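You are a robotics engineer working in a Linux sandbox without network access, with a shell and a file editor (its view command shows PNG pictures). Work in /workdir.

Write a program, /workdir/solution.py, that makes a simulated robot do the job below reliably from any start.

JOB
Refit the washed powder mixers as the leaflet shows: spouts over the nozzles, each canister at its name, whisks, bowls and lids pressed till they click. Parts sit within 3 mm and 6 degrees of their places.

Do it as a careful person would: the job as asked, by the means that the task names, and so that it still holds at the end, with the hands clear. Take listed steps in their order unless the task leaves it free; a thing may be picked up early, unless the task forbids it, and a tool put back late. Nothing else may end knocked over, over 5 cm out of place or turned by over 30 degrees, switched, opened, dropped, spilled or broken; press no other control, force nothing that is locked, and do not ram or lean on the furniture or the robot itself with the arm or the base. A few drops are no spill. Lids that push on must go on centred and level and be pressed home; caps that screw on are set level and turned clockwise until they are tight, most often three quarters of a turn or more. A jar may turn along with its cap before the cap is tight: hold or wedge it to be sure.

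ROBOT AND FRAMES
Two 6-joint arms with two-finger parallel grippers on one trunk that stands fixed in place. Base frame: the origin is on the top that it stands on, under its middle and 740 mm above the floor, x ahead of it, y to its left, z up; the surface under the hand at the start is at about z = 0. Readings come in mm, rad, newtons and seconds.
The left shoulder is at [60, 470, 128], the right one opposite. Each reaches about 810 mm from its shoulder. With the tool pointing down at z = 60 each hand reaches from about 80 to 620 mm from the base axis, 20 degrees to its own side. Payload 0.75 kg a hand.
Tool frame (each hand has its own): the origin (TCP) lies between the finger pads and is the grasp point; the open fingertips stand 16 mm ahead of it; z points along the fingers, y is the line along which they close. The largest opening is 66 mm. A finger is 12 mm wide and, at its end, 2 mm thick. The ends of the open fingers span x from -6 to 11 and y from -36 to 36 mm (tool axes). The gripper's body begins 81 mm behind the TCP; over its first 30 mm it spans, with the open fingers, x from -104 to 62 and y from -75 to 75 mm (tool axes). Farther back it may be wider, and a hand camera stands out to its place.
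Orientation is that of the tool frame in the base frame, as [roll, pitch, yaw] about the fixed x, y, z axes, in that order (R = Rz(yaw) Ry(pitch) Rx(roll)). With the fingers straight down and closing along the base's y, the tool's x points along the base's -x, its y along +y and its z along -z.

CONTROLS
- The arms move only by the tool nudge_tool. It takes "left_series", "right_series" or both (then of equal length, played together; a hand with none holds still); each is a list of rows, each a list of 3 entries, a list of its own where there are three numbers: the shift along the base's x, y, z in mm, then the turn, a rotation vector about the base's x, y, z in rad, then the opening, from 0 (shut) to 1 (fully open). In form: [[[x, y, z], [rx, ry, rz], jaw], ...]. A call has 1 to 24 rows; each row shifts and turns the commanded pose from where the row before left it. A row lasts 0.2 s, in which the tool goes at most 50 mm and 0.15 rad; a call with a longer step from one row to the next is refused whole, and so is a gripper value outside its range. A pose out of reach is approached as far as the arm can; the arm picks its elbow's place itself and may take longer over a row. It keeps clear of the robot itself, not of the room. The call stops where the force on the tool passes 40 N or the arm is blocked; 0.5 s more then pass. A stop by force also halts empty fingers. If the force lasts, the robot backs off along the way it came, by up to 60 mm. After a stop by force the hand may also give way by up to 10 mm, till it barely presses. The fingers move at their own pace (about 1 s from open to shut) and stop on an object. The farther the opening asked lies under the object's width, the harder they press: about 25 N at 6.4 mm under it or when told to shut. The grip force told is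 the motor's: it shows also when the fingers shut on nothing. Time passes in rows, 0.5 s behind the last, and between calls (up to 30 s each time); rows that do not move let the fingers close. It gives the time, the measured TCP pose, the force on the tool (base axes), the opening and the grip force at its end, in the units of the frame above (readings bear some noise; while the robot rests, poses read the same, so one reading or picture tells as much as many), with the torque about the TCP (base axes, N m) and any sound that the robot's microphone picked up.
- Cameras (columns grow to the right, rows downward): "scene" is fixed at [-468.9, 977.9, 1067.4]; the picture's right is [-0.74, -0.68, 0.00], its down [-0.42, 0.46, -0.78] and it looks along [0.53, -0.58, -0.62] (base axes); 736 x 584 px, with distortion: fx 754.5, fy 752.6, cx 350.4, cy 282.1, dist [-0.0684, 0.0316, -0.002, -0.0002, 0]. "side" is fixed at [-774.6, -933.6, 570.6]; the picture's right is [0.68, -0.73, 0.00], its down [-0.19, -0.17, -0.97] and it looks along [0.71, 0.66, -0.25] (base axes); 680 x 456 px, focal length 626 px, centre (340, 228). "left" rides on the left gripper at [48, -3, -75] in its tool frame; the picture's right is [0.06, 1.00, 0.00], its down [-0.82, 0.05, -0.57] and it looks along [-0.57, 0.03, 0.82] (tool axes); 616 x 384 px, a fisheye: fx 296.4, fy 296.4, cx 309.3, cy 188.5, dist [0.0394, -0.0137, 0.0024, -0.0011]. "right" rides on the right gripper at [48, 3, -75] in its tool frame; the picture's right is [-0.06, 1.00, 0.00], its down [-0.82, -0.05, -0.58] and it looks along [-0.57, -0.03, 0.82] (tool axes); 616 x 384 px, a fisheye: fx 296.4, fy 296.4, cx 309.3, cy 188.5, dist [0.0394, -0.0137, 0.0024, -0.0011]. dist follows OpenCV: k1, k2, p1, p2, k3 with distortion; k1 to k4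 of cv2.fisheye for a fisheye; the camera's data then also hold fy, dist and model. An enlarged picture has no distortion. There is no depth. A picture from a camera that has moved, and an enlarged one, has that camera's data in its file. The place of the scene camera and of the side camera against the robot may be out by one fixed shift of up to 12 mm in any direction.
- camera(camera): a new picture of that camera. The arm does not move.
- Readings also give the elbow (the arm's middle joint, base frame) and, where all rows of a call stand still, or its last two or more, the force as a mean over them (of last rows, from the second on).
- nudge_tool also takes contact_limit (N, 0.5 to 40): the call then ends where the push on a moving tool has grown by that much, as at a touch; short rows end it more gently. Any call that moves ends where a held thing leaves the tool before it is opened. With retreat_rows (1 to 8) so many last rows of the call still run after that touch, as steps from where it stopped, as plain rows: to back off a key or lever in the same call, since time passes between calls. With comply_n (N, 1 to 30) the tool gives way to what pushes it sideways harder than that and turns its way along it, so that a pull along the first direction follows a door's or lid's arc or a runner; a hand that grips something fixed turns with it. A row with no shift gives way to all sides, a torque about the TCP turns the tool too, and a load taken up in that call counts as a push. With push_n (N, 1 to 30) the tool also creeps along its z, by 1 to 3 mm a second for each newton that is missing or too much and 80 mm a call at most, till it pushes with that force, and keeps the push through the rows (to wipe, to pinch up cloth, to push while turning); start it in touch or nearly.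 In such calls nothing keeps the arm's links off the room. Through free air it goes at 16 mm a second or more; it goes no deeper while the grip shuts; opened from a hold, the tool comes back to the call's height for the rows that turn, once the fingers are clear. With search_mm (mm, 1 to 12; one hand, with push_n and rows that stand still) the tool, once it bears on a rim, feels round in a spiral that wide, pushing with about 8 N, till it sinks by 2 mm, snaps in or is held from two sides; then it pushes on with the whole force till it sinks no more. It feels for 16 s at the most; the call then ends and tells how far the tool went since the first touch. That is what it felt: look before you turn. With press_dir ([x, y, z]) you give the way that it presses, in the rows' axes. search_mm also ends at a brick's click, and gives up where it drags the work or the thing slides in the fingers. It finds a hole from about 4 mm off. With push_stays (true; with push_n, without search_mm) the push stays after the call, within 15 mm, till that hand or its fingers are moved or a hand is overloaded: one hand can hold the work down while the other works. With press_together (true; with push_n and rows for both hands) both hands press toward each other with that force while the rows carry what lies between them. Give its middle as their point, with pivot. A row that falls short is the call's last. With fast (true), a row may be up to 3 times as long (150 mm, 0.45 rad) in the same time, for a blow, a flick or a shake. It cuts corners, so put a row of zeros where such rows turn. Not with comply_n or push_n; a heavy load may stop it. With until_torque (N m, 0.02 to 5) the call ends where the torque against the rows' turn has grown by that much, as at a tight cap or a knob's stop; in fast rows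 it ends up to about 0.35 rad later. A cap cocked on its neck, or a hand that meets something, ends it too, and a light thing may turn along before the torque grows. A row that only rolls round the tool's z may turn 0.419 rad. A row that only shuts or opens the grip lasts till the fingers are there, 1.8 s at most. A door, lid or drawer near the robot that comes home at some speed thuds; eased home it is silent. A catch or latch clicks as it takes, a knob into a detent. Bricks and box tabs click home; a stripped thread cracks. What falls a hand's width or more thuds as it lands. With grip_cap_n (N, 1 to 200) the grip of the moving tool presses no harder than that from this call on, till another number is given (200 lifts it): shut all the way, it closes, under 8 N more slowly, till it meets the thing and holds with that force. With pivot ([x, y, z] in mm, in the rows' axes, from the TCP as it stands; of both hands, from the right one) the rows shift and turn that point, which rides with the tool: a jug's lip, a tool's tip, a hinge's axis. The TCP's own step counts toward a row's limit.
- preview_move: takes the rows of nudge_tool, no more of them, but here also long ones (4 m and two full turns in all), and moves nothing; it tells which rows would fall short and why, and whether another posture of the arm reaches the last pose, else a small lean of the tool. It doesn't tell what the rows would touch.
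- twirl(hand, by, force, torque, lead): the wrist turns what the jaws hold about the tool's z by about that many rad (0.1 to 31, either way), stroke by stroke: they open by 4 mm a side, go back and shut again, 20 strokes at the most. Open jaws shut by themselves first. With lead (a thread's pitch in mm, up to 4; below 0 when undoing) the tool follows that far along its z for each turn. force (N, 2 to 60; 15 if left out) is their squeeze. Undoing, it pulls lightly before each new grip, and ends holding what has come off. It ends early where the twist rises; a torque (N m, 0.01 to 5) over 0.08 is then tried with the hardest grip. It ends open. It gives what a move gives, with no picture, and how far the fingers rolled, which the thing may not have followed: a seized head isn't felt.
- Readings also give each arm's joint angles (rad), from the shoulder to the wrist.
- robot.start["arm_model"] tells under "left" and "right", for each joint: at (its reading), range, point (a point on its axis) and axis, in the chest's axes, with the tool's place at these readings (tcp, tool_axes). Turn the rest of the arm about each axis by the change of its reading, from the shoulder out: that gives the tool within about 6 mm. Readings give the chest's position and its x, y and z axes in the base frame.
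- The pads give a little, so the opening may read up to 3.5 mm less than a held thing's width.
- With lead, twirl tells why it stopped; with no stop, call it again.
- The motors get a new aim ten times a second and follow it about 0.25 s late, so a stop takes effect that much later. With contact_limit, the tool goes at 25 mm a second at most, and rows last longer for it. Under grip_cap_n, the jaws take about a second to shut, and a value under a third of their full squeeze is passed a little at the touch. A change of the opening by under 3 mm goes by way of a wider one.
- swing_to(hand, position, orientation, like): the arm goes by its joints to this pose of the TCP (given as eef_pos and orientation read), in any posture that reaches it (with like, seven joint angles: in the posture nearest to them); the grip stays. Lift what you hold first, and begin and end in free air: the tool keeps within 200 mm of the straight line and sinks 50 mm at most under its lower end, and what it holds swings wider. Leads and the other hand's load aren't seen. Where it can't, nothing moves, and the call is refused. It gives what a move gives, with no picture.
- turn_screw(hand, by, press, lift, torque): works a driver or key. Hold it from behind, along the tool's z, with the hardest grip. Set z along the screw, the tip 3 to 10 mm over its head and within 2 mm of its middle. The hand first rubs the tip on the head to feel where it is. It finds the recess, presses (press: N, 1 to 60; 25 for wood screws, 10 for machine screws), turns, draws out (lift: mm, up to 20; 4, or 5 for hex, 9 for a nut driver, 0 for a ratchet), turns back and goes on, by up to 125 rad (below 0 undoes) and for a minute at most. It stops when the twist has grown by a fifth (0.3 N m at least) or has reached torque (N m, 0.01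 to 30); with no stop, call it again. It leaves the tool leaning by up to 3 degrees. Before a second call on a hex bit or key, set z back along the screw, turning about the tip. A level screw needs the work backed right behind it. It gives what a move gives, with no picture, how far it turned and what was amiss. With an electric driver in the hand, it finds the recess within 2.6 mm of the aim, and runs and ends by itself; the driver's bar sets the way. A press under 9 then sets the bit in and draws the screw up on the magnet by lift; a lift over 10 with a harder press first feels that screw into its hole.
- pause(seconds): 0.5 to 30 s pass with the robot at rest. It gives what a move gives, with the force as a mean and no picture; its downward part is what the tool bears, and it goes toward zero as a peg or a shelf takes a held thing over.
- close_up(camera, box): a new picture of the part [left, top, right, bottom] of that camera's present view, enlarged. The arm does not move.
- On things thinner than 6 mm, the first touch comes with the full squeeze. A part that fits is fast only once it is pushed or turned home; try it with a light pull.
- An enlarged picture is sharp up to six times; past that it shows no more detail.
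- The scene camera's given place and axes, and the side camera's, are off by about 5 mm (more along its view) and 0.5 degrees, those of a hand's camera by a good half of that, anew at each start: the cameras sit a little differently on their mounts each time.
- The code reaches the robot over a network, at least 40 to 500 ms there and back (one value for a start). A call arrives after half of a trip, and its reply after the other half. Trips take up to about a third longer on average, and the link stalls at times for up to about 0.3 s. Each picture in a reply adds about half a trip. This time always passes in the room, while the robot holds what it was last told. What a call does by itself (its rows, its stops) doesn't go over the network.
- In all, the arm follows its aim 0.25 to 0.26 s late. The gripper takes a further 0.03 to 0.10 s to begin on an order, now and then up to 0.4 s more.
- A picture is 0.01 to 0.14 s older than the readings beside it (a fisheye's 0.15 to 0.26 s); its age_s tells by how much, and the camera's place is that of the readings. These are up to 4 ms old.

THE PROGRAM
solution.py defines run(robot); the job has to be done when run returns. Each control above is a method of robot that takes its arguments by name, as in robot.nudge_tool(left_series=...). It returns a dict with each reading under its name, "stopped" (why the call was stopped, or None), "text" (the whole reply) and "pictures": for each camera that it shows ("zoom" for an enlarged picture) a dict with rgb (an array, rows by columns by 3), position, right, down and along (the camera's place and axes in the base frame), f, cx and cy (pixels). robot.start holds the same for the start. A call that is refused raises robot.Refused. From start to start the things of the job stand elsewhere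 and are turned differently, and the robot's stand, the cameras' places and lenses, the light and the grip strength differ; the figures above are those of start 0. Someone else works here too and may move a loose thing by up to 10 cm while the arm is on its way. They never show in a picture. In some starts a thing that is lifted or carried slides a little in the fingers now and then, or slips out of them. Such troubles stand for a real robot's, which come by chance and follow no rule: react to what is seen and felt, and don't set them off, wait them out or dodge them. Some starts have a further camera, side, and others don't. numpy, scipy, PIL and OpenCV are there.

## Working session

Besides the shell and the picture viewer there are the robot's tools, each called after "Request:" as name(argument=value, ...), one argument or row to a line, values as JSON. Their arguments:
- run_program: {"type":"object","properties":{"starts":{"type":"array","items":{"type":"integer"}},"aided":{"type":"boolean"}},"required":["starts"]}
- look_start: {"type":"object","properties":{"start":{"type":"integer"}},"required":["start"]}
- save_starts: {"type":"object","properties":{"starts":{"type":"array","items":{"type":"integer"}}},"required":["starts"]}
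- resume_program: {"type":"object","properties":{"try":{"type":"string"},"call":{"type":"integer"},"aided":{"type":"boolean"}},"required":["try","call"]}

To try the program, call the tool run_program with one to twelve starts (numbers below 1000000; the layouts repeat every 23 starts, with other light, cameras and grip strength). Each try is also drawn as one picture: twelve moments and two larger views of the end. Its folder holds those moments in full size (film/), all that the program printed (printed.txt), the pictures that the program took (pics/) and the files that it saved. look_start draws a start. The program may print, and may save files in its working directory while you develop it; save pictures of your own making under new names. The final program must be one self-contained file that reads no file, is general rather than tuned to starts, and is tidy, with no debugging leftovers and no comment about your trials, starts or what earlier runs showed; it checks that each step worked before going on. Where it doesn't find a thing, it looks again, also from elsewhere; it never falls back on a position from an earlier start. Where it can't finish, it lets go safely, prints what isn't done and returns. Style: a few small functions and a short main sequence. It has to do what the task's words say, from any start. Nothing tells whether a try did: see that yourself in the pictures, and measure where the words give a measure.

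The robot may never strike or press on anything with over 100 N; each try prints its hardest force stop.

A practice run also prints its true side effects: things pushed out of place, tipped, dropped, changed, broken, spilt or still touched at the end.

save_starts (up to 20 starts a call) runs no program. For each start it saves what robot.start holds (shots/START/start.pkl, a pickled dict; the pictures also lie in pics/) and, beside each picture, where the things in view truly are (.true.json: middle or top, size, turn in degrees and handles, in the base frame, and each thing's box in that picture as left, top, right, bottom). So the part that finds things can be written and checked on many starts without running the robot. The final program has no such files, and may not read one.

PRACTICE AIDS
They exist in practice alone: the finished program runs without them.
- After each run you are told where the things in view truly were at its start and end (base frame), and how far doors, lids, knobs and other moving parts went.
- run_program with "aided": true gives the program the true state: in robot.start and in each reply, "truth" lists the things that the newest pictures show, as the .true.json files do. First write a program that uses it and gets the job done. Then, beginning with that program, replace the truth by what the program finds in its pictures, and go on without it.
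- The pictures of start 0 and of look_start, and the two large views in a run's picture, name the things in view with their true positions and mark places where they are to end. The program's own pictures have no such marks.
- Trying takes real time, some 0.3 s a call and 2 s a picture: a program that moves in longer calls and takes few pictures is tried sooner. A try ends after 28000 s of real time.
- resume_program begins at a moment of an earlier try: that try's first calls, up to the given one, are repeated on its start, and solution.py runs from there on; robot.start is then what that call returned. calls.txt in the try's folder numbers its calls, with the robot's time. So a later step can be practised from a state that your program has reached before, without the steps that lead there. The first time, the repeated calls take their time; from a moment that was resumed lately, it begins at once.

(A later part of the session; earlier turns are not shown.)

```bash
cd /workdir; cat dev/src/f_gauge.py dev/src/g_room.py dev/src/h_start.py dev/src/i_kinds.py dev/src/j_plan.py
```

```text
# ------------------------------------------------------------- calibration

def spread(mm, degrees):
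    """A pose's covariance from its standard errors, each one number or three."""
    return np.diag(np.r_[np.ones(3) * mm, np.ones(3) * degrees * DEG] ** 2)


def lever(arm):
    """Carries a small step about one point to a point that lies by arm from it."""
    return np.block([[np.eye(3), -np.cross(np.eye(3), arm)], [np.zeros((3, 3)), np.eye(3)]])


def both(R):
    return np.kron(np.eye(2), R)


def camera_doubt(view, T, mm, degrees):
    """The covariance that a doubt about the camera's place lays on a thing at T."""
    A = lever(T[:3, 3] - view.camera[:3, 3])
    return A @ spread(mm, degrees) @ A.T


def measure(view, shape, T, doubt, screens=NOTHING, **options):
    """fit_shape for a shape thought to be at T in the room; the screens are given in the room too."""
    eye = inv(view.camera)
    B = both(eye[:3, :3])
    fit = fit_shape(view, shape, eye @ T, B @ doubt @ B.T, view.screens + screens.placed(eye), **options)
    fit.seen, fit.T, fit.weight = fit.T, view.camera @ fit.T, B.T @ fit.weight @ B
    return fit


class Gauge:
    """Finds the machine's place and both arms' errors from the hand cameras' views of the machine."""

    ARM_DOUBT = np.r_[[0.04] * 6, 1e-6, 0.002, 0.007, 0.01, 0.01, 1e-6, [1.0] * 3, [0.005] * 3]
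    MACHINE_DOUBT = np.array([100, 100, 0.3, 1e-4, 1e-4, 0.3])

    def __init__(self, arms, machine):
        self.arms, self.machine, self.sights = arms, machine, []
        self.prior = np.r_[self.ARM_DOUBT, self.ARM_DOUBT, self.MACHINE_DOUBT] ** -2
        self.covariance = np.diag(1 / self.prior)

    def slopes(self, arm, q):
        """How the machine, as seen from these joint angles, parts from the model with each unknown."""
        tool, points, axes = linkage(q + arm.slack(q), arm.shoulder)
        joints = np.vstack([np.cross(axes, self.machine[:3, 3] - points).T, axes.T])
        J = np.hstack([np.zeros((6, 36)), -np.eye(6)])
        first = 18 * self.arms.index(arm)
        J[:, first:first + 18] = np.hstack([joints, joints * weight_torques(q),
                                            lever(self.machine[:3, 3] - tool[:3, 3]) @ both(tool[:3, :3])])
        return J

    def doubt(self, view):
        J = self.slopes(view.arm, view.joints)
        return J @ self.covariance @ J.T + camera_doubt(view, self.machine, 0.8, 0.15)

    def add(self, view, fit):
        doubt = np.linalg.inv(fit.weight + np.linalg.inv(spread(50, 20))) + camera_doubt(view, self.machine, 0.6, 0.1)
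        self.sights.append((view.arm, view.joints, fit.seen, np.linalg.inv(doubt)))
        for robust in (len(self.sights) > 12, True, True):
            self.solve(robust)

    def solve(self, robust):
        H = np.diag(self.prior)
        g = -self.prior * np.r_[self.arms[0].errors, self.arms[1].errors, 0, 0, self.machine[2, 3], 0, 0, 0]
        for arm, q, seen, weight in self.sights:
            miss, J = offset(self.machine, arm.tool_at(q) @ arm.mount @ seen), self.slopes(arm, q)
            weight = weight / (1 + robust * (miss @ weight @ miss) / 15)
            H, g = H + J.T @ weight @ J, g + J.T @ weight @ miss
        self.covariance = np.linalg.inv(H)
        step = self.covariance @ g
        self.arms[0].errors += step[:18]
        self.arms[1].errors += step[18:36]
        self.machine = moved(self.machine, step[36:])


# ------------------------------------------------------ obstacles and paths

def cuboid(x0, x1, y0, y1, z0, z1):
    return flat((x0 + x1) / 2, (y0 + y1) / 2, (z0 + z1) / 2), np.array([x1 - x0, y1 - y0, z1 - z0]) / 2, False


def cylinder(radius, z0, z1, x=0.0, y=0.0):
    return flat(x, y, (z0 + z1) / 2), np.array([radius, radius, (z1 - z0) / 2]), True


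def set_at(T, solids):
    return [(T @ S, half, is_round) for S, half, is_round in solids]


MACHINE_SOLIDS = ([cuboid(-34.3, 39.6, -99.2, 99.2, 0, DECK), cuboid(39.6, 165.2, -99.2, 99.2, 0, TOWER),
                   cuboid(-67.8, -34.3, -79.6, 79.6, BRACKET - 4, BRACKET), cuboid(-36.5, 168, -117.4, 117.4, 0, 3.1)]
                  + [solid for y in LANES for solid in (cuboid(42, 162, y - 32.6, y + 32.6, 100, 148),
                                                        cylinder(14.8, 40, 65, y=y), cylinder(3, 40, 76, y=y))])
ROBOT_SOLIDS = ([cylinder(50, 0, 90)] + set_at(pose(rot(-30 * DEG * Y), (0, 0, 60)), [cylinder(32, 0, 600)])
                + [solid for y in (470, -470) for solid in (cylinder(100, 0, 20, 60, y), cylinder(62, 0, 170, 60, y),
                                                            cuboid(-150, 0, y - 55, y + 55, 0, 70))])


def clearances(balls, solids):
    """How far each ball (x, y, z, radius) stays from the table and the solids."""
    centres = balls[..., :3].reshape(-1, 3)
    gaps, low, high = centres[:, 2].copy(), centres.min(0), centres.max(0)
    for T, half, is_round in solids:
        if norm(np.clip(T[:3, 3], low, high) - T[:3, 3]) < norm(half) + 70:
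            local = np.abs((centres - T[:3, 3]) @ T[:3, :3])
            if is_round:
                local[:, 0], local[:, 1] = np.hypot(local[:, 0], local[:, 1]), 0
            beyond = local - half
            gaps = np.minimum(gaps, norm(np.maximum(beyond, 0), axis=1) + np.minimum(beyond.max(1), 0))
    return gaps.reshape(balls.shape[:-1]) - balls[..., 3]


def hand_balls(gap):
    """Balls that cover the hand, in the tool's axes."""
    half = []
    for z in (15.9, 9, 1, -8, -18):
        u = (15.9 - z) / 67
        half += [(x, y, z, 4 * u) for x in np.linspace(-1.2 - 24 * u, 9 + 13 * u, 3) for y in (7 * u, 1.6 + 30 * u)]
    half += [(x, y, z, 12) for z, xs, ys in ((-33, (-11, 10), (14, 17)), (-50, (-17, 0, 19), (15, 25)), (-68, (-15, 15), (25,)))
             for x in xs for y in ys]
    half = np.array(half) + [0, gap / 2, 0, 0]
    body = [(x, y, -84, 17) for x in (-12, 14) for y in (-60, -36, -12, 12, 36, 60)]
    body += [(50, 0, -78, 17), (34, 0, -86, 14), (-48, 0, -116, 22), (-80, 8, -116, 33), (-80, -8, -116, 33),
             (0, 0, -125, 40), (0, 0, -160, 42), (0, 0, -200, 48)]
    return np.vstack([half, half * [1, -1, 1, 1], body])


def arm_clearance(arm, q, balls, solids):
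    """The least clearance of the forearm and of the balls that ride on the tool, for each row of true joint angles."""
    T, points, _ = linkage(q, arm.shoulder)
    share = np.linspace(0.15, 0.8, 5)[:, None]
    centres = np.concatenate([balls[:, :3] @ np.swapaxes(T[:, :3, :3], 1, 2) + T[:, None, :3, 3],
                              points[:, 2:3] * share + points[:, 3:4] * (1 - share)], 1)
    radii = np.broadcast_to(np.r_[balls[:, 3], [36] * 5][:, None], centres.shape[:2] + (1,))
    return clearances(np.concatenate([centres, radii], -1), solids).min(1)


def joint_room(arm, q):
    """How far true joint angles stay from the joints' limits, a straight elbow and a straight wrist."""
    low, high = arm.limits.T + arm.errors[:6]
    low[2], low[4] = max(CROOK, CROOK + arm.errors[2]) + 0.17, 0.25
    return np.minimum(q - low, high - 0.04 - q).min(-1)


def hand_pose(point, heading, tilt, roll=0.0):
    """The tool leaning toward the heading; with no roll its camera rides behind it."""
    return pose(rot(Z * heading) @ rot(Y * (np.pi - tilt)) @ rot(Z * roll), point)


def raised(arm, q, height):
    """The joint angles with the tool at that height at least, drawn in as far as the arm's reach asks."""
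    T = linkage(q, arm.shoulder)[0]
    T[2, 3] = max(T[2, 3], height)
    wrist = T[:3, 3] - HAND * T[:3, 2] - arm.shoulder
    T[:2, 3] -= wrist[:2] * max(0, 1 - np.sqrt(max(585 ** 2 - wrist[2] ** 2, 100 ** 2)) / norm(wrist[:2]))
    return joint_angles(T, arm.shoulder)


def home(arm):
    return hand_pose(arm.shoulder + [250, 0, 190], 0, 0.1)


def carried_balls(arm):
    balls = hand_balls(max(arm.jaw * FULL_GAP, arm.read("finger_gap")))
    if arm.load:
        points = arm.load.kind.shape.edges[:, :3]
        points = apply(arm.load.in_hand, points[::len(points) // 60])
        balls = np.vstack([balls, np.c_[points, np.full(len(points), 2)]])
    return balls


def routes(arm, start, goal):
    """Waypoints from start to goal, the plainest first."""
    yield [goal]
    for height in (90, 130, 170, 210, 250, 290, 330, 380):
        yield [raised(arm, start, height), raised(arm, goal, height), goal]
    for height in (170, 250, 330):
        a, b = raised(arm, start, height), raised(arm, goal, height)
        rest = joint_angles(home(arm), arm.shoulder)
        yield [a, np.r_[a[0], rest[1:3], a[3:]], np.r_[b[0], rest[1:3], b[3:]], b, goal]


def travel(arm, T, solids):
    """Take the hand and its load to T by a way that stays clear of the solids."""
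    start, goal = (joint_angles(U, arm.shoulder) for U in (arm.tool(), T))
    balls = carried_balls(arm)
    ends = arm_clearance(arm, np.array([start, goal]), balls, solids)
    best, best_room = None, -np.inf
    for route in routes(arm, start, goal):
        path = np.vstack([np.linspace(a, b, 16) for a, b in zip([start] + route, route)])
        tips = linkage(path, arm.shoulder)[0][:, :3, 3]
        gone = np.r_[0, np.cumsum(norm(np.diff(tips, axis=0), axis=1) + 100 * norm(np.diff(path[:, 3:], axis=0), axis=1))]
        wanted = np.minimum(25, np.minimum(ends[0] - 1 + 0.15 * gone, ends[1] - 1 + 0.15 * (gone[-1] - gone)))
        room = min(np.min(arm_clearance(arm, path, balls, solids) - wanted), 100 * joint_room(arm, path).min() + 12)
        if room > best_room:
            best, best_room = route, room
        if room >= 0:
            break
    if best_room < -12:
        raise Trouble("no clear way for the hand")
    stopped = arm.follow([arm.joints_for(linkage(q, arm.shoulder)[0]) for q in best], 0.8 if arm.load else 1.0)
    if stopped:
        raise Trouble(f"the hand was stopped on its way: {stopped}")


# ------------------------------------------------------- getting the bearings

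def watching(arm, target, distance, heading, tilt, roll=0.0):
    """The tool's pose from which its camera has the target just above the middle of its picture."""
    T = hand_pose((0, 0, 0), heading, tilt, roll)
    return shifted(T, target - apply(T @ arm.mount, distance * unit([0, -0.15, 1])))


def find_mount(arm, views):
    """Where the camera truly sits on the hand, from how it sees the fingers."""
    start, doubt = inv(arm.mount), spread(2.5, 0.3)
    fits = [fit_shape(view, fingers(view.gap), start, doubt, reach=30, stages=(10, 5, 3)) for view in views]
    fits = [fit for fit in fits if fit.support > 0.7]
    if fits:
        weight = sum(fit.weight for fit in fits) + np.linalg.inv(doubt)
        arm.mount = inv(moved(start, np.linalg.solve(weight, sum(fit.weight @ offset(fit.T, start) for fit in fits))))
    return bool(fits)


def sight_machine(view, gauge, screens=NOTHING):
    """Measure the machine in a view, from where the gauge expects it."""
    doubt = gauge.doubt(view)
    reach = 3 * np.sqrt(np.trace(doubt[:3, :3])) * view.focal[0] / norm(gauge.machine[:3, 3] - view.camera[:3, 3])
    return measure(view, MACHINE, gauge.machine, 2 * doubt, screens, reach=int(np.clip(reach, 8, 60)), stages=(9, 5, 3, 3))


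def search_machine(view):
    """The best of many tries to lay the machine on a picture, anywhere between the arms."""
    fits = []
    for x, y, yaw in itertools.product((230, 310, 390), (-80, 0, 80), (-0.1, 0.1)):
        T = flat(x, y, 0, yaw)
        fits.append(measure(view, MACHINE, T, spread((40, 40, 1), (0.1, 0.1, 6)) + camera_doubt(view, T, 8, 2.5),
                            reach=45, stages=(12, 8, 5)))
    best = max(fits, key=lambda fit: fit.support * np.sqrt(fit.count))
    return measure(view, MACHINE, best.T, spread(10, 2), stages=(6, 4, 3))


# ------------------------------------------------------------ kinds of parts

class Kind:
    """What is known of a part: its looks, its bulk, its seat in a lane (x, z), how deep it goes
    into that seat, how many turns leave it the same, and the ways to grip it."""

    def __init__(self, name, shape, solids, seat=None, depth=0.0, turns=1, grips=(), squeeze=25.0, press=0.0):
        self.name, self.shape, self.solids, self.seat, self.depth, self.turns = name, shape, solids, seat, depth, turns
        self.squeeze, self.press = squeeze, press
        self.grasps, self.widths, self.dislike, self.family = [], [], [], []
        for n, (x, height, floor, width, headings, dislike) in enumerate(grips):
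            for lean, heading in itertools.product(range(-60, 61, 10), headings):
                bite = min(14, (height - floor - 5 * np.sin(abs(lean) * DEG)) / np.cos(lean * DEG))
                self.grasps.append(hand_pose((x, 0, height), heading * DEG, lean * DEG) @ flat(-3.5, 0, bite - 15.9))
                self.widths.append(width)
                self.dislike.append(dislike + (lean / 35) ** 2 + (max(0, lean - 15) / 25) ** 2)
                self.family.append((n, lean, heading % (360 // turns)))
        self.grasps, self.widths, self.dislike = (np.array(a) for a in (self.grasps, self.widths, self.dislike))
        self.family = np.array([self.family.index(f) for f in self.family])


ROUND = range(0, 360, 15)
SEAL = Kind("seal", SEAL_SHAPE, [cylinder(20, 0, 9)], (0, DECK), 10.3, 24, [(0, 6, 1.5, 40, ROUND, 0)], squeeze=6)
WHISK = Kind("whisk", WHISK_SHAPE, [cylinder(14, 0, 8), cylinder(6.5, 0, 26)], (0, 65), 10.8, 24,
             [(0, 19, 10, 13, ROUND, 0)], press=20)
NOZZLE = Kind("nozzle", NOZZLE_SHAPE, [cylinder(7.5, 0, 22), cylinder(11.6, 21.6, 34)], (HOLE_X, BRACKET - 21.6), 21.6, 24,
              [(0, 29, 23.5, 23.1, ROUND, 0)])
BOWL = Kind("bowl", BOWL_SHAPE, [cylinder(24.1, 0, 40), cylinder(29, 36, 62), cuboid(-57, -20, -5, 5, 7, 28)], (0, DECK), 10.3, 1,
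            [(0, 55, 46, 58, ROUND, 0)], press=20)
TRAP = Kind("steam trap", TRAP_SHAPE, [cylinder(29, 0, 20)], (0, DECK + 54), 8, 24, [(0, 14.5, 9, 58, ROUND, 0)])
CANISTER = Kind("canister", CANISTER_SHAPE, [cuboid(-55.1, 55.1, -27.9, 27.9, 0, 100), cuboid(-106, -55, -9.2, 9.2, 5, 32)],
                (BAY_X, TOWER), 7.9, 1, [(x, 86, 70, 55.8, (0, 180), d) for x, d in ((-8, 0), (-25, 1.5), (10, 1.5))])
LID = Kind("lid", LID_SHAPE, [cuboid(-55.5, 55.5, -28.3, 28.3, 0, 13.1), cuboid(-25, 25, -6.6, 6.6, 0, 27.6)],
           (BAY_X, TOWER + 93.2), 6.8, 2, [(0, 22, 15, 13.2, (0, 180), 0), (0, 22, 15, 50, (90, 270), 1.5)], press=20)
STAND = Kind("stand", box(-50, 50, -25, 25, 0, 8, 0.4), [cuboid(-50, 50, -25, 25, 0, 8), cylinder(13, 0, 22, 26), cylinder(13, 0, 22, -26)],
             turns=2)


class Thing:
    """A part or a bystander.  lane is set once it is seated, in_hand while it is held."""

    def __init__(self, kind, T):
        self.kind, self.T, self.lane, self.in_hand = kind, T, None, None


# ---------------------------------------------------------- choosing grasps

def backed(T, up, back):
    """A tool pose (or many) raised by up and drawn back along its own axis."""
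    T = T.copy()
    T[..., :3, 3] += up * Z - back * T[..., :3, 2]
    return T


def opening(width):
    return min(FULL_GAP, width + 18)


def tool_costs(arm, tools, widths, way, solids):
    """How awkward each tool pose is, with its way in and out as (up, back) pairs; inf if it cannot be."""
    q = [joint_angles(backed(tools, *step), arm.shoulder) for step in way]
    room = np.min([joint_room(arm, angles) for angles in q], 0)
    clear = np.where(room > 0, 30.0, -1.0)
    for angles, width in itertools.product(q, set(widths)):
        rows = np.nonzero((clear > 0) & (widths == width))[0]
        if len(rows):
            clear[rows] = np.minimum(clear[rows], arm_clearance(arm, angles[rows], hand_balls(opening(width)), solids))
    strain = (np.maximum(0, 0.3 - room) / 0.15) ** 2 + 0.1 * q[0][:, 3] ** 2 + 0.03 * q[0][:, 5] ** 2
    return np.where(clear > 1, strain + (np.maximum(0, 10 - clear) / 3) ** 2, np.inf)


def pick_costs(arm, kind, T, solids):
    return tool_costs(arm, T @ kind.grasps, kind.widths, [(8, 0), (5, 20), (5, 60), (30, 0)], solids)


def place_way(kind):
    return [(8, 0), (kind.depth + 8, 0), (kind.depth + 22, 25)]


def by_family(kind, costs):
    """For each grasp, the least cost among those that the part's symmetry makes equal to it."""
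    least = np.full(len(costs), np.inf)
    np.minimum.at(least, kind.family, costs)
    return least[kind.family]


def place_costs(arm, kind, T, solids):
    return by_family(kind, tool_costs(arm, T @ kind.grasps, kind.widths, place_way(kind), solids))


def turned_ways(kind, T):
    return np.array([T @ flat(0, 0, 0, 2 * np.pi * k / kind.turns) for k in range(kind.turns)])
```

```bash
cd /workdir; cat dev/x_calib.py dev/x_phys.py dev/x_fric.py dev/rec.py dev/build.py dev/show.py dev/layouts.py dev/truth.py dev/tools.py dev/sheet.py
```

```text
import sys,time; sys.path.insert(0,'/workdir/dev')
from rec import Recorder
np.set_printoptions(precision=2,suppress=True,linewidth=170)
def calibrate(robot):
    arms=[Arm(robot,s) for s in ('left','right')]; gauge=None
    for a in arms: travel(a,home(a),ROBOT_SOLIDS+[cuboid(100,600,-600,600,0,200)])
    for a,sg in zip(arms,(-1,1)):
        views=[]
        for n,(d,hd,tl,rl) in enumerate([(400,55,10,0),(340,15,12,0),(330,90,0,0),(300,40,35,130),(300,70,25,-80),(260,10,0,20)]):
            M=gauge.machine if gauge else flat(300,0)
            solids=ROBOT_SOLIDS+set_at(M,MACHINE_SOLIDS)+[cuboid(0,700,-650,650,0,110)]
            T=watching(a,apply(M,(40,0,80)),d,sg*hd*DEG,tl*DEG,sg*rl*DEG)
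            q=joint_angles(T,a.shoulder)
            if joint_room(a,q)<0: print('skip',n,q); continue
            travel(a,T,solids)
            if n==0:
                for i in range(1): views.append(a.look([apply(a.tool(),(x,y,z)) for x in (-10,10) for y in (-45,45) for z in (20,-10)]))
                m0=a.mount; print('mount',find_mount(a,views),offset(a.mount,m0))
            v=a.look(); t=time.process_time()
            if gauge is None:
                f=search_machine(v); gauge=Gauge(arms,flat(*f.T[:2,3],0,yaw_of(f.T)))
            else: f=sight_machine(v,gauge)
            e=offset(f.T,gauge.machine)
            if f.support>.4: gauge.add(v,f)
            print(a.side,n,'sup %.2f n %d'%(f.support,f.count),e*[1,1,1,57,57,57],'M',gauge.machine[:3,3],'%.1f cpu %.1f'%(yaw_of(gauge.machine)/DEG,time.process_time()-t),v.camera[:3,3])
        travel(a,home(a),solids)
    for a in arms: print(a.errors*np.r_[[1e3]*12,1,1,1,1e3,1e3,1e3])
    return arms,gauge
def run(robot):
    t=time.time(); robot=Recorder(robot); calibrate(robot); print('real',time.time()-t,robot.n)
import sys,time,pickle,traceback; sys.path.insert(0,'/workdir/dev')
from rec import Recorder
from layouts import *
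K6=np.array([1,1,1,57.3,57.3,57.3])
def f1(v): return np.array2string(np.asarray(v,float),precision=1,suppress_small=True,max_line_width=200)
class Bench:
    def __init__(s,arms,gauge,things): s.arms,s.gauge,s.things=arms,gauge,things
    def solids(s,without=None):
        return ROBOT_SOLIDS+set_at(s.gauge.machine,MACHINE_SOLIDS)+[x for t in s.things if t is not without and t.in_hand is None for x in set_at(t.T,t.kind.solids)]
    def screens(s,without,near):
        return sum((t.kind.shape.edgeless().placed(t.T) for t in s.things if t is not without and t.in_hand is None and norm(t.T[:2,3]-near[:2])<130),NOTHING)
    def seat(s,kind,lane): return s.gauge.machine@flat(kind.seat[0],lane,kind.seat[1])
def settle(arm,T,within=1.0,tries=5,tag=''):
    out=[]
    for _ in range(tries):
        miss=offset(T,arm.tool()); out.append('%.1f/%.1f'%(norm(miss[:3]),norm(miss[3:])/DEG))
        if norm(miss[:3])<within and norm(miss[3:])<.015: break
        arm.slide(T)
    print('  settle',tag,' '.join(out),f1(offset(T,arm.tool())*K6))
def jaws(arm,gap,**o):
    arm.jaw=gap/FULL_GAP; arm.play([np.zeros(6)]*2,**o)
def around(T,kind,margin):
    p=kind.shape.edges[::7,:3]; lo,hi=p.min(0)-margin,p.max(0)+margin
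    return apply(T,list(itertools.product(*zip(lo,hi))))
def see(bench,arm,th,mm):
    v=arm.look(around(th.T,th.kind,mm*2+6))
    f=measure(v,th.kind.shape,th.T,spread((mm,mm,2.5),(.7,.7,4)),bench.screens(th,th.T[:3,3])+MACHINE.edgeless().placed(bench.gauge.machine),reach=int(mm*2*v.focal[0]/norm(th.T[:3,3]-v.camera[:3,3])),stages=(12,6,4))
    print('  see',th.kind.name,'call',arm.robot.n,'sup %.2f'%f.support,f1(offset(f.T,th.T)*K6)); th.T=f.T
def pick(bench,arm,th,g):
    k=th.kind; G=k.grasps[g]; arm.jaw=opening(k.widths[g])/FULL_GAP; arm.fix=np.eye(4)
    travel(arm,backed(th.T@G,5,60),bench.solids()); see(bench,arm,th,5)
    settle(arm,backed(th.T@G,5,20),1.5,3); see(bench,arm,th,1.5)
    settle(arm,backed(th.T@G,2,8),1.2,3); settle(arm,th.T@G,1.2,3)
    jaws(arm,0,grip_cap_n=k.squeeze); print('  gap',arm.read('finger_gap'),arm.read('grip_force'),f1(offset(th.T@G,arm.tool())*K6))
    th.in_hand=inv(arm.tool())@th.T; arm.load=th
    arm.slide(backed(arm.tool(),35,0)); print('  lifted gap',arm.read('finger_gap'),arm.reading['stopped'])
def sight(bench,arm,th,S):
    k=th.kind; P=arm.tool()@th.in_hand
    v=arm.look(np.vstack([around(P,k,8),around(S,k,45)]))
    f=measure(v,k.shape,P,spread(2,3),reach=15,stages=(12,6,4)); d=offset(f.T,P)
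    th.in_hand=inv(arm.tool())@f.T
    scr=bench.screens(th,S[:3,3])+k.shape.edgeless().placed(f.T); M=bench.gauge.machine
    m=measure(v,MACHINE,M,camera_doubt(v,M,2,.4),scr,reach=12,stages=(9,5,3,3))
    t0=arm.tool(); arm.fix=M@inv(m.T)@arm.fix
    print('  sight call',arm.robot.n,'part %.2f'%f.support,f1(d*K6),'machine %.2f'%m.support,m.count,f1(offset(arm.tool(),t0)*K6))
def tell(arm,th,S,tag):
    r=arm.reading; print('  ',tag,f1(offset(arm.tool()@th.in_hand,S)*K6),'F',arm.read('contact_force'),'gap',arm.read('finger_gap'),r['stopped'],[(k,v) for k,v in r.items() if not k.startswith(('left_','right_','chest')) and k not in('text','time','stopped','pictures')],[l for l in r['text'].split('\n') if not l.startswith(('left_','right_','chest','time'))])
def place(bench,arm,th,S,lane=None):
    k=th.kind; ways=turned_ways(k,S); w=np.full(len(ways),float(arm.read('finger_gap')))
    c=tool_costs(arm,ways@inv(th.in_hand),w,place_way(k),bench.solids()); S=ways[c.argmin()]; goal=lambda: S@inv(th.in_hand)
    print(' place cost %.1f'%c.min())
    travel(arm,backed(goal(),k.depth+22+(25 if k is BOWL else 0),25),bench.solids())
    if k is BOWL: settle(arm,backed(goal(),k.depth+35,0),2,3)
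    settle(arm,backed(goal(),k.depth+10,0),2,3); sight(bench,arm,th,S)
    settle(arm,backed(goal(),k.depth+4,0),.8,5); sight(bench,arm,th,S)
    settle(arm,backed(goal(),k.depth+2,0),.8,4)
    for h in (k.depth-2,k.depth/2-1,0): arm.slide(backed(goal(),h,0),4); tell(arm,th,S,'down')
    for n in ((5,10,15,22) if k.press and lane is not None else (4,)):
        arm.play([np.zeros(6)]*6,push_n=n,press_dir=[0,0,-1]); tell(arm,th,S,'push%d'%n)
        if 'click' in arm.reading['text']: break
    arm.play([np.zeros(6)]*3); tell(arm,th,S,'rest')
    jaws(arm,opening(w[0]),grip_cap_n=200); tell(arm,th,S,'open'); th.in_hand=None; th.T=S; arm.load=None; th.lane=lane
    arm.slide(backed(arm.tool(),15,35)); see(bench,arm,th,1.5); arm.fix=np.eye(4)
def fit_part(bench,th,lane):
    k=th.kind; S=bench.seat(k,lane); so=bench.solids(th)
    pk=[pick_costs(a,k,th.T,so)+k.dislike for a in bench.arms]; pl=[place_costs(a,k,S,so) for a in bench.arms]
    c=np.array(pk)+pl; a,g=np.unravel_index(c.argmin(),c.shape); arm=bench.arms[a]
    if c.min()>6:
        best=None
        for x,y,yaw in itertools.product((150,),(-60,60),range(0,360//k.turns,30)):
            R=flat(x,y,0,yaw*DEG)
            c1=np.array([p+place_costs(a,k,R,so) for a,p in zip(bench.arms,pk)]); c2=np.array([p+pick_costs(a,k,R,so)+k.dislike for a,p in zip(bench.arms,pl)])
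            if clearances(np.c_[apply(R,k.shape.edges[::20,:3])*[1,1,0]+[0,0,40],0*k.shape.edges[::20,0]],so).min()>20 and (best is None or c1.min()+c2.min()<best[0]): best=(c1.min()+c2.min(),R,np.unravel_index(c1.argmin(),c1.shape))
        _,R,(a,g)=best; arm=bench.arms[a]; print('RELAY',k.name,best[0],R[:3,3],arm.side)
        use(bench,arm); pick(bench,arm,th,g); ways=turned_ways(k,R)
        c=tool_costs(arm,ways@inv(th.in_hand),np.full(len(ways),k.widths[g]),place_way(k),bench.solids()); R=ways[c.argmin()]
        travel(arm,backed(R@inv(th.in_hand),40,0),bench.solids()); settle(arm,backed(R@inv(th.in_hand),8,0),2,3)
        arm.play([np.zeros(6)]*6,push_n=4,press_dir=[0,0,-1]); tell(arm,th,R,'setdown'); th.T=arm.tool()@th.in_hand; th.T=flat(*th.T[:2,3],0,yaw_of(th.T))
        jaws(arm,66,grip_cap_n=200); th.in_hand=None; arm.load=None; arm.slide(backed(arm.tool(),15,45))
        return fit_part(bench,th,lane)
    print('PART',k.name,lane,arm.side,'cost %.1f'%c.min(),'lean %.0f'%(np.arcsin(-k.grasps[g][2,0])/DEG),'call',arm.robot.n)
    use(bench,arm); pick(bench,arm,th,g); place(bench,arm,th,S,lane)
def use(bench,arm):
    for o in bench.arms:
        if o is not arm and norm(o.tool()[:3,3]-home(o)[:3,3])>40: travel(o,home(o),bench.solids())
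def run(robot):
    import json,os
    sys.stdout=open('log.txt','w',buffering=1); t=time.time(); robot=Recorder(robot); arms,gauge=calibrate(robot)
    KN={'bowl seal':SEAL,'whisk wheel':WHISK,'drink nozzle':NOZZLE,'mixer bowl':BOWL,'steam trap':TRAP,'matcha canister':CANISTER,'cocoa canister':CANISTER,'canister lid':LID,'nozzle stand':STAND}
    TH=[Thing(KN[x['name']],flat(*x['centre'][:2],x['foot_top_z'][0],(x['yaw']+90)*DEG)@flat({BOWL:14,CANISTER:26}.get(KN[x['name']],0),0)) for x in things(LAYOUT) if x['name'] in KN]
    bench=Bench(arms,gauge,TH)
    try:
        for kind in KINDS:
            for th,y in zip(sorted([t for t in TH if t.kind is kind],key=lambda t:-t.T[1,3]*(1 if kind is not CANISTER else -1)),LANES): fit_part(bench,th,y)
    except Exception: print(traceback.format_exc()[-900:])
    print('real',time.time()-t,robot.n)
LAYOUT=0; KINDS=(SEAL,WHISK,NOZZLE)
import sys,time; sys.path.insert(0,'/workdir/dev')
from rec import Recorder
def run(robot):
    sys.stdout=open('log.txt','w',buffering=1); robot=Recorder(robot); arms=[Arm(robot,s) for s in ('left','right')]
    for a in arms: travel(a,home(a),ROBOT_SOLIDS+[cuboid(100,600,-600,600,0,200)])
    a=arms[0]; travel(a,hand_pose((230,20,200),-.6,.2),ROBOT_SOLIDS)
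    fi=lambda v:' '.join('%4d'%round(x) for x in v); ff=lambda v:' '.join('%5.1f'%x for x in v)
    def do(tag,steps,**o):
        p0=a.read_pose(); q0=a.joints(); t=time.time()
        if steps is None: a.reading=robot.pause(seconds=1)
        else: a.play(steps,**o)
        s=np.sum(steps,0) if steps is not None else np.zeros(6)
        print('%-6s'%tag,ff(s[:3]),'|',ff(offset(a.read_pose(),p0)[:3]),'|',fi((joint_angles(moved(p0,s),a.shoulder)-q0)*1e3),'|',fi((a.joints()-q0)*1e3),'%.1f'%(time.time()-t))
    z=np.zeros(6); e=np.eye(6)
    for i in range(3): do('pause',None)
    for i in range(4): do('zero',[z]*3)
    for s in (-1,-1,-1,-1,-1,-1,1,1,1,1,1,1): do('slow',[e[2]*s*3/8]*8)
    for s in (-1,-1,-1,-1,-1,-1): do('touch',[e[2]*s*3/2]*2,contact_limit=20)
    for s in (-1,-1,-1,-1,1,1,1,1): do('slowx',[e[0]*s*2/8]*8)
    for i in range(2): do('long',[e[2]*-.8]*20)
    for i in range(2): do('long',[e[2]*.8]*20)
    for i in range(3): do('pause',None)
import pickle,time,copy,zlib
class Recorder:
    """dev only: logs every call"""
    def __init__(s,robot):
        s._r=robot; s.start=robot.start; s.Refused=robot.Refused; s.f=open('calls.pkl','wb'); s.n=0; pickle.dump(('start',{},robot.start),s.f); s.t0=time.time()
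    def __getattr__(s,name):
        def call(**kw):
            r=getattr(s._r,name)(**kw); s.n+=1; s.last=r
            pickle.dump((name,kw,r),s.f); s.f.flush(); return r
        return call
def load(path):
    out=[]
    with open(path,'rb') as f:
        while True:
            try: out.append(pickle.load(f))
            except (EOFError,pickle.UnpicklingError): return out
class End(BaseException): pass
class Replay:
    Refused=ValueError
    def __init__(s,path,strict=True):
        s.calls=load(path if path.endswith('.pkl') else path+'/calls.pkl'); s.start=s.calls[0][2]; s.n=0; s.strict=strict
    def __getattr__(s,name):
        def call(**kw):
            s.n+=1
            while s.n<len(s.calls) and s.calls[s.n][0]!=name:
                if s.strict: raise End(f'diverged at {s.n}: {name} vs {s.calls[s.n][0]}')
                s.n+=1
            if s.n>=len(s.calls): raise End('end of log')
            s.last=s.calls[s.n][2]; return s.last
        return call
import glob,sys
src=''.join(open(f).read() for f in sorted(glob.glob('/workdir/dev/src/*.py')))
open('/workdir/dev/sol.py','w').write(src.rstrip()+'\n')
if len(sys.argv)>1:
    tail='' if sys.argv[1]=='final' else '\n\n'+''.join(open(f'/workdir/dev/{n}.py').read() for n in sys.argv[1:])
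    open('/workdir/solution.py','w').write(src.rstrip()+'\n'+tail)
from tools import *; from rec import load
import glob
run=glob.glob(f'runs/{sys.argv[1]}*')[0]; C=load(run+'/calls.pkl'); ims=[]; lab=[]
for n in map(int,sys.argv[2].split(',')):
    while not C[n][2].get('pictures'): n+=1
    p=list(C[n][2]['pictures'].values())[0]; ims.append((255*(p['rgb']/255.)**.7).astype(np.uint8)); lab.append(n)
sheet(ims,'pics/a.png',cols=min(len(ims),int(sys.argv[4]) if len(sys.argv)>4 else 4),w=int(sys.argv[3]) if len(sys.argv)>3 else 380,labels=lab)
import json,glob,pickle,numpy as np,cv2
AM=pickle.load(open('/workdir/dev/allmach.pkl','rb'))
def things(s):
    out={}
    for f in glob.glob(f'/workdir/shots/{s}/pics/*.true.json'):
        for t in json.load(open(f))['things']: out[(t['name'],tuple(t['centre']))]=t
    return list(out.values())
if __name__=='__main__':
    ims=[]
    for s in range(23):
        k=.25; im=np.full((200,330,3),255,np.uint8); P=lambda x,y:(int(165-y*k),int(190-x*k))
        m=np.mean(AM[s],0); cv2.rectangle(im,P(m[0]-68,m[1]+117),P(m[0]+168,m[1]-117),(150,150,150),-1)
        cv2.circle(im,P(0,0),11,(200,200,200),-1); cv2.circle(im,P(60,470),25,(200,200,200),-1); cv2.circle(im,P(60,-470),25,(200,200,200),-1)
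        col={'bowl seal':(0,0,255),'drink nozzle':(0,200,255),'steam trap':(0,0,0),'matcha canister':(0,160,0),'cocoa canister':(30,70,140),'whisk wheel':(255,0,255),'mixer bowl':(200,200,0),'canister lid':(60,60,60),'nozzle stand':(255,100,0)}
        T=things(s)
        for t in sorted(T,key=lambda t:t['centre'][2]+(100 if t['name']=='drink nozzle' else 0)):
            c=t['centre']; a=np.radians(t['yaw']); R=np.array([[np.cos(a),-np.sin(a)],[np.sin(a),np.cos(a)]]); sx,sy=t['size'][:2]
            if abs(sx-sy)<3: cv2.circle(im,P(*c[:2]),int(sx/2*k+.5),col.get(t['name'],(99,0,0)),-1)
            else: cv2.fillPoly(im,[np.array([P(*(c[:2]+R@[i*sx/2,j*sy/2])) for i,j in((1,1),(1,-1),(-1,-1),(-1,1))])],col.get(t['name'],(99,0,0)))
        cv2.putText(im,f'{s} n={len(T)}',(2,12),0,.45,(0,0,0),1); cv2.rectangle(im,(0,0),(329,199),(0,0,0),1); ims.append(im)
    ims.append(ims[0]*0)
    cv2.imwrite('pics/a.png',np.vstack([np.hstack(ims[i:i+4]) for i in range(0,24,4)]))
from tools import *
KN={'bowl seal':SEAL,'whisk wheel':WHISK,'drink nozzle':NOZZLE,'mixer bowl':BOWL,'steam trap':TRAP,'matcha canister':CANISTER,'cocoa canister':CANISTER,'canister lid':LID,'nozzle stand':STAND}
def from_truth(t):
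    k=KN[t['name']]; c=t['centre']; T=flat(c[0],c[1],t['foot_top_z'][0],(t['yaw']+90)*DEG)
    if k is BOWL: T=T@flat(14,0)
    if k is CANISTER: T=T@flat(26,0)
    return k,T
import sys,pickle; sys.path.insert(0,'/workdir/dev')
from sol import *; from sheet import sheet
np.set_printoptions(precision=2,suppress=True,linewidth=170)
def draw(view,fit,scale=2,img=None):
    im=cv2.resize(view.rgb,None,fx=scale,fy=scale,interpolation=cv2.INTER_CUBIC) if img is None else img
    if img is None: im=(255*(im/255.)**.7).astype(np.uint8)
    if fit.count:
        px=view.project(apply(fit.T,fit.rows[:,:3]))
        for p,v in zip(px,fit.vote):
            cv2.circle(im,tuple(np.rint(((p+.5)*scale-.5)*8).astype(int)),20,(0,255,0) if v>.5 else (255,255,0) if v>.15 else (255,0,255),-1,cv2.LINE_AA,3)
    return im
def wire(view,shape,T,scale=2,img=None,col=(0,255,255),screens=NOTHING):
    im=cv2.resize(view.rgb,None,fx=scale,fy=scale,interpolation=cv2.INTER_CUBIC) if img is None else img
    rows=seen_edges(view,shape,T,screens)
    for p in view.project(apply(T,rows[:,:3])): cv2.circle(im,tuple(np.rint(((p+.5)*scale-.5)*8).astype(int)),8,col,-1,cv2.LINE_AA,3)
    return im
def fit_dims(build,P,free,views,Ts,screens=None,iters=4,spreads=None,stages=(6,3),sig=1.5):
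    """joint fit of dimensions and poses"""
    P=dict(P); Ts=list(Ts); P0=dict(P)
    for it in range(iters):
        S=build(**P); S.edges=np.c_[S.edges,np.arange(len(S.edges))]
        dS=[(build(**{**P,k:P[k]+1e-4}).edges[:,:3]-S.edges[:,:3])/1e-4 for k in free]
        H=np.eye(len(free))/sig**2; g=np.array([P0[k]-P[k] for k in free])/sig**2; fits=[]
        for i,v in enumerate(views):
            sp=spreads[i] if spreads else spread(5,3)
            f=fit_shape(v,S,Ts[i],sp,screens[i] if screens else NOTHING,stages=stages); fits.append(f); Ts[i]=f.T
            if not f.count: continue
            J=pixel_jacobian(v,f.rows,f.T,f.normals); idx=f.rows[:,14].astype(int)
            K=np.stack([np.sum(J[:,:3]*(d[idx]@f.T[:3,:3].T),1) for d in dS],1)
            A=J.T@(J*f.w[:,None])+np.linalg.inv(sp); B=J.T@(K*f.w[:,None])
            H+=K.T@(K*f.w[:,None])-B.T@np.linalg.solve(A,B); g+=K.T@(f.w*f.miss)-B.T@np.linalg.solve(A,J.T@(f.w*f.miss))
        d=np.linalg.solve(H,g)
        for k,x in zip(free,d): P[k]+=x
    sd=np.sqrt(np.diag(np.linalg.inv(H)))
    print('  '.join(f'{k}={P[k]:.2f}({s:.2f})' for k,s in zip(free,sd))); print('support',[round(float(f.support),2) for f in fits])
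    return P,Ts,fits
import cv2,numpy as np
def sheet(ims,path,cols=3,w=616,labels=None,rgb=True):
    out=[]
    h=max(int(i.shape[0]*w/i.shape[1]) for i in ims)
    for n,i in enumerate(ims):
        if rgb: i=i[...,::-1]
        i=cv2.resize(np.ascontiguousarray(i),(w,int(i.shape[0]*w/i.shape[1])),interpolation=cv2.INTER_AREA if w<i.shape[1] else cv2.INTER_CUBIC)
        c=np.zeros((h,w,3),np.uint8); c[:i.shape[0]]=i
        cv2.putText(c,str(labels[n] if labels else n),(5,20),0,.6,(0,255,255),2); out.append(c)
    while len(out)%cols: out.append(out[0]*0)
    cv2.imwrite(path,np.vstack([np.hstack(out[i:i+cols]) for i in range(0,len(out),cols)]))
```

View /workdir/start0/pics/000_scene.png

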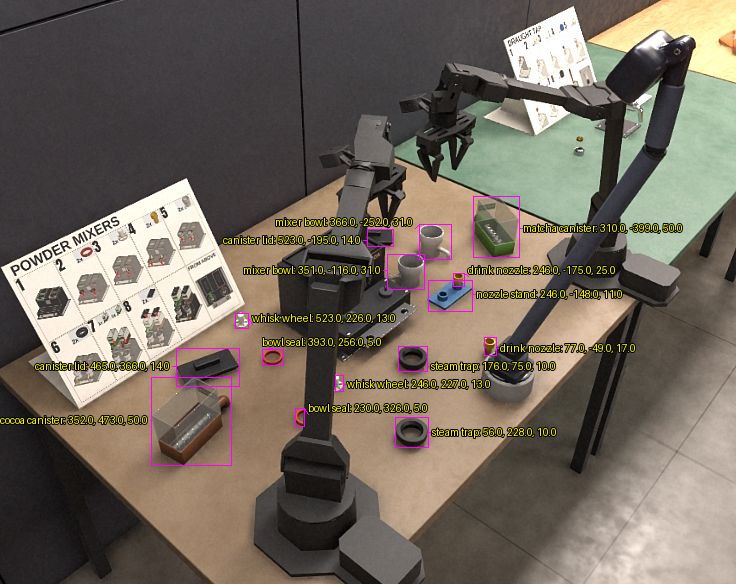

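```bash
cd /workdir; cat runs/014*/log.txt; echo; cat runs/013*/log.txt | cut -c1-170 | sed -n 14,60p
```

```text
pause    0.0   0.0   0.0 |  -0.1  -0.3   0.1 |    0    0    0    0    0    0 |    0    1   -1   -1    0   -1 1.0
pause    0.0   0.0   0.0 |   0.0  -0.2   0.1 |    0    0    0    0    0    0 |    0    1   -1    0    1    0 1.3
pause    0.0   0.0   0.0 |  -0.1  -0.5   0.1 |    0    0    0    0    0    0 |   -1    0    0    1   -2   -1 0.9
zero     0.0   0.0   0.0 |   0.0  -0.1   0.1 |    0    0    0    0    0    0 |    0    0   -1    0    1    0 0.8
zero     0.0   0.0   0.0 |  -0.1  -0.2   0.0 |    0    0    0    0    0    0 |    0    1   -1    0    0    0 1.1
zero     0.0   0.0   0.0 |   0.0  -0.1   0.0 |    0    0    0    0    0    0 |    0    0   -1    0    0    0 0.8
zero     0.0   0.0   0.0 |  -0.2  -0.2   0.0 |    0    0    0    0    0    0 |   -1    0   -1    0    0   -1 0.9
slow     0.0   0.0  -3.0 |   0.4  -1.4  -0.1 |    0    0   10    0  -10   -1 |    0    1   -1    1   -6   -1 1.1
slow     0.0   0.0  -3.0 |  -0.2  -0.1  -3.4 |    0    0   10    0  -10   -1 |    0    0   11   -1  -12   -2 1.5
slow     0.0   0.0  -3.0 |   0.1  -0.5  -3.1 |    0    0    9    0  -10   -1 |   -1    1    9    1  -12    0 1.4
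slow     0.0   0.0  -3.0 |  -0.2   0.1  -3.5 |    0    1    9    0  -10   -1 |    0    0   12    0  -12   -4 1.2
slow     0.0   0.0  -3.0 |  -0.3   0.0  -1.9 |    0    1    9    0  -10   -1 |    0    0    6   -1   -5    1 1.8
slow     0.0   0.0  -3.0 |   0.0   0.1  -3.0 |    0    1    9    0  -10   -1 |    0    0   10    1  -11   -2 1.4
slow     0.0   0.0   3.0 |  -0.3   1.3  -0.7 |    0   -1   -9    0   10    1 |    0    0    2    0    5    0 1.2
slow     0.0   0.0   3.0 |  -0.5   0.3   1.2 |    0   -1   -9    0   10    1 |   -1    2   -7    0   10    0 2.2
slow     0.0   0.0   3.0 |   0.1   0.0   2.0 |    0   -1   -9    0   10    1 |    0    0   -6    0    7    0 1.2
slow     0.0   0.0   3.0 |   0.0   0.1   3.6 |    0   -1   -9    0   10    1 |    0    0  -11   -1   13    2 1.4
slow     0.0   0.0   3.0 |   0.0  -0.1   2.8 |    0    0   -9    0   10    1 |   -1    1  -11    2   11   -2 1.9
slow     0.0   0.0   3.0 |   0.3   0.3   3.7 |    0    0   -9    0   10    1 |    0    0  -12    2   14   -1 1.3
touch    0.0   0.0  -3.0 |   0.2  -1.1   0.1 |    0    0    9    0  -10   -1 |    0    1   -1    0   -4    0 0.9
touch    0.0   0.0  -3.0 |   0.3  -1.3  -0.4 |    0    0   10    0  -10   -1 |    0   -2    5   -1  -13    2 1.0
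touch    0.0   0.0  -3.0 |  -0.3   0.4  -3.9 |    0    0    9    0  -10   -1 |   -1    1   12    1   -9   -2 0.7
touch    0.0   0.0  -3.0 |   0.0  -0.1  -2.0 |    0    1    9    0  -10   -1 |    0    1    6    0   -6   -1 0.6
touch    0.0   0.0  -3.0 |   0.0  -0.1  -3.6 |    0    1    9    0  -10   -1 |    0    0   12    1  -13    0 0.8
touch    0.0   0.0  -3.0 |   0.1   0.2  -2.8 |    0    1    9    0  -10   -1 |    0    1    8    0   -8   -3 0.7
slowx   -2.0   0.0   0.0 |  -0.3   0.8  -1.5 |   -4   -2    3    1    0   -4 |    0   -2    7    1   -4   -3 1.5
slowx   -2.0   0.0   0.0 |  -1.0  -0.1  -0.6 |   -4   -2    3    1    0   -4 |   -2    0    3    1   -2   -5 1.1
slowx   -2.0   0.0   0.0 |  -2.3  -0.7  -0.3 |   -4   -2    3    1    0   -4 |   -5    0    1    1    0   -6 1.1
slowx   -2.0   0.0   0.0 |  -1.2  -0.1  -0.5 |   -4   -2    3    1    0   -4 |   -3    1    0    1    2   -3 1.7
slowx    2.0   0.0   0.0 |  -0.2   0.1  -0.3 |    4    2   -3   -1    0    4 |    0    0    2    0   -1   -1 1.6
slowx    2.0   0.0   0.0 |  -0.1   0.0  -0.2 |    4    2   -3   -1    0    4 |    0    0    1    0   -1    2 1.5
slowx    2.0   0.0   0.0 |   0.1   0.0   0.0 |    4    2   -3   -1    0    4 |    0    0    0    0    0    0 1.6
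slowx    2.0   0.0   0.0 |   0.2   0.0   0.0 |    4    2   -3   -1    0    4 |    1    0    0   -1   -1    5 1.1
long     0.0   0.0 -16.0 |   1.8  -1.2 -10.2 |    0    6   45    2  -50   -7 |    3    2   33    1  -46   -1 2.6
long     0.0   0.0 -16.0 |  -0.3   0.9 -16.5 |    0    8   42    2  -50   -7 |    1    5   47    0  -51   -2 2.8
long     0.0   0.0  16.0 |   0.1   2.3   6.0 |    0   -8  -42   -2   49    7 |    1    4  -28    0   46   -2 2.2
long     0.0   0.0  16.0 |   0.8  -1.0  15.5 |    0   -7  -44   -2   50    7 |    0   -1  -50    0   53    4 2.6
pause    0.0   0.0   0.0 |   0.1  -0.1   0.4 |    0    0    0    0    0    0 |    0    0   -2    0    1    0 0.8
pause    0.0   0.0   0.0 |   0.0  -0.1   0.3 |    0    0    0    0    0    0 |   -1   -1    0    1   -1   -1 1.3
pause    0.0   0.0   0.0 |   0.1  -0.2   0.3 |    0    0    0    0    0    0 |    1    0   -1   -2    0    1 0.9

skip 5 [ 1.16  0.89  0.2  -0.    2.06  1.34]
[  4.26   0.89  -7.78 -13.49 -12.19 -30.14   0.     0.24   1.56  -2.58   0.24  -0.    -0.7    0.11   0.01   0.72  -1.83  -0.47]
[  5.05  -1.07  -9.5  -13.19 -33.21  28.15   0.    -0.49   3.81   3.79  -1.59   0.    -0.75   0.33   0.22  -1.65   1.35   0.44]
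PART seal 55.0 left cost 0.2 lean 10 call 30
  see seal call 32 sup 0.92 [ 2.9 -1.4  1.4 -0.  -0.   0.1]
  settle  41.5/0.9 1.1/0.5 [0.1 1.  0.2 0.2 0.2 0.4]
  see seal call 34 sup 0.93 [ 0.4 -0.5 -0.2 -0.  -0.   0.1]
  settle  15.0/0.5 1.8/0.2 0.2/0.2 [ 0.1  0.2  0.  -0.1 -0.1  0.2]
  settle  9.9/0.2 0.7/0.4 [ 0.6 -0.5  0.1  0.1 -0.  -0.4]
  gap 22.8 5.1 [ 2.3  0.1  1.8 -0.2 -0.1 -0.2]
  lifted gap 22.8 None
 place cost 4.1
  settle  34.7/1.3 5.3/0.9 2.9/0.4 [ 2.5 -0.1  2.4 -0.4 -0.4  0.2]
  sight call 44 part 0.39 [ 0.2 -1.9 -1.4 -1.1 -0.2  0.2] machine 0.83 651 [ 0.1  0.  -0.5  0.1 -0.   0.2]
  settle  3.2/0.6 1.3/0.2 2.3/0.4 2.3/0.5 1.7/0.4 [-1.5  1.3 -0.1  0.4  0.3 -0.1]
  sight call 50 part 0.82 [-1.2  0.5  1.5  1.2  0.  -0.5] machine 0.88 644 [ 0.1 -0.1 -0.1  0.   0.1  0. ]
  settle  3.7/0.9 2.9/0.3 2.3/0.2 1.6/0.2 [ 0.7 -1.2  0.2 -0.2 -0.2 -0.1]
   down [ 1.8 -0.3 11.8 -0.3 -0.5  0.4] F [ 2.5 -2.8 -0.3] gap 38.8 None [("left joints allow a turn about the tool's z of", [3.84, -2.269])] ["left joints allow a turn a
   down [ 0.7 -0.4  9.3 -0.6 -0.3  0.5] F [ 0.3 -2.3  1.5] gap 38.8 None [("left joints allow a turn about the tool's z of", [3.84, -2.269])] ["left joints allow a turn a
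   down [ 0.6 -0.5  3.4 -0.5 -0.3 -0.1] F [0.4 0.5 3.6] gap 39.2 None [("left joints allow a turn about the tool's z of", [3.84, -2.269])] ["left joints allow a turn abou
   push4 [ 0.3 -0.5  3.  -0.5 -0.4 -0.1] F [-0.9  1.6  4.3] gap 39.2 None [("left joints allow a turn about the tool's z of", [3.84, -2.269])] ["left joints allow a turn 
   rest [ 0.3 -0.5  2.8 -0.5 -0.4 -0.1] F [-0.8  0.9  4.2] gap 39.2 None [("left joints allow a turn about the tool's z of", [3.84, -2.269])] ["left joints allow a turn a
   open [ 0.5  0.3  0.8 -0.2 -0.3 -0.3] F [0.1 0.6 4.7] gap 40.6 None [("left joints allow a turn about the tool's z of", [3.84, -2.269])] ["left joints allow a turn abou
  see seal call 62 sup 0.88 [-0.4 -0.3  0.5 -0.   0.2  2.7]
PART seal -55.0 left cost 0.2 lean 10 call 62
  see seal call 64 sup 0.94 [ 3.6 -1.   0.9  0.   0.1 -0.3]
  settle  53.9/2.1 1.2/0.1 [-0.4 -1.1  0.4  0.1 -0.1 -0. ]
  see seal call 66 sup 0.91 [ 0.2 -0.2 -0.3  0.   0.  -0. ]
  settle  15.0/0.1 1.3/0.2 1.9/0.3 [ 2.3 -1.9  2.3 -0.3 -0.2  0.1]
  settle  8.7/0.4 2.1/0.8 1.9/0.4 [-1.2  1.6 -0.8  0.3  0.3 -0.2]
  gap 22.0 5.9 [-1.4  2.2 -0.5  0.4  0.5  0.2]
  lifted gap 22.0 None
 place cost 4.0
  settle  43.0/1.8 1.8/0.5 [1.8 0.1 0.1 0.1 0.4 0.3]
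  sight call 78 part 0.32 [ 1.7  0.8 -1.6 -1.7 -1.1 -0.8] machine 0.85 649 [ 0.6 -0.2 -0.  -0.   0.1  0.1]
  settle  4.5/2.5 4.6/0.7 3.9/0.5 4.3/0.6 2.7/0.4 [-1.1 -0.8  0.9 -0.1 -0.1 -0.4]
  sight call 84 part 0.85 [-1.9 -2.1 -1.2  0.6  0.6  0.6] machine 0.88 674 [-0.8 -0.   0.   0.1  0.  -0.1]
  settle  2.1/1.4 6.6/0.9 2.9/0.6 2.6/0.6 [ 1.   0.4 -1.2  0.   0.1  0.1]
   down [ 0.9 -0.8 11.3 -0.4 -0.2 -0. ] F [ 2.9 -5.5  0.6] gap 38.8 None [("left joints allow a turn about the tool's z of", [3.84, -2.094])] ["left joints allow a turn a
   down [ 1.1  0.   7.5 -0.4 -0.2 -0. ] F [ 0.8 -3.3  0.1] gap 38.8 None [("left joints allow a turn about the tool's z of", [3.84, -2.094])] ["left joints allow a turn a
   down [ 1.1 -0.1  5.  -0.6 -0.3 -0. ] F [-0.5 -0.1  3.2] gap 38.8 None [("left joints allow a turn about the tool's z of", [3.84, -2.094])] ["left joints allow a turn a
   push4 [ 1.  -0.1  4.8 -0.7 -0.3 -0. ] F [ 0.7 -2.5  5.8] gap 38.8 None [("left joints allow a turn about the tool's z of", [3.84, -2.094])] ["left joints allow a turn 
   rest [ 0.7 -0.2  4.6 -0.7 -0.2  0. ] F [-0.3 -2.3  6.4] gap 38.8 None [("left joints allow a turn about the tool's z of", [3.84, -2.094])] ["left joints allow a turn a
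   open [ 0.5  0.   4.5 -0.6 -0.   0. ] F [-1.9  4.  -0.7] gap 40.6 None [("left joints allow a turn about the tool's z of", [3.84, -2.094])] ["left joints allow a turn a
  see seal call 96 sup 0.86 [-0.5  0.5  0.6 -0.1  0.3  2.2]
PART whisk 55.0 left cost 0.1 lean 10 call 96
  see whisk call 98 sup 0.77 [ 3.  -1.5  1.7 -0.3 -0.3  0.1]
```

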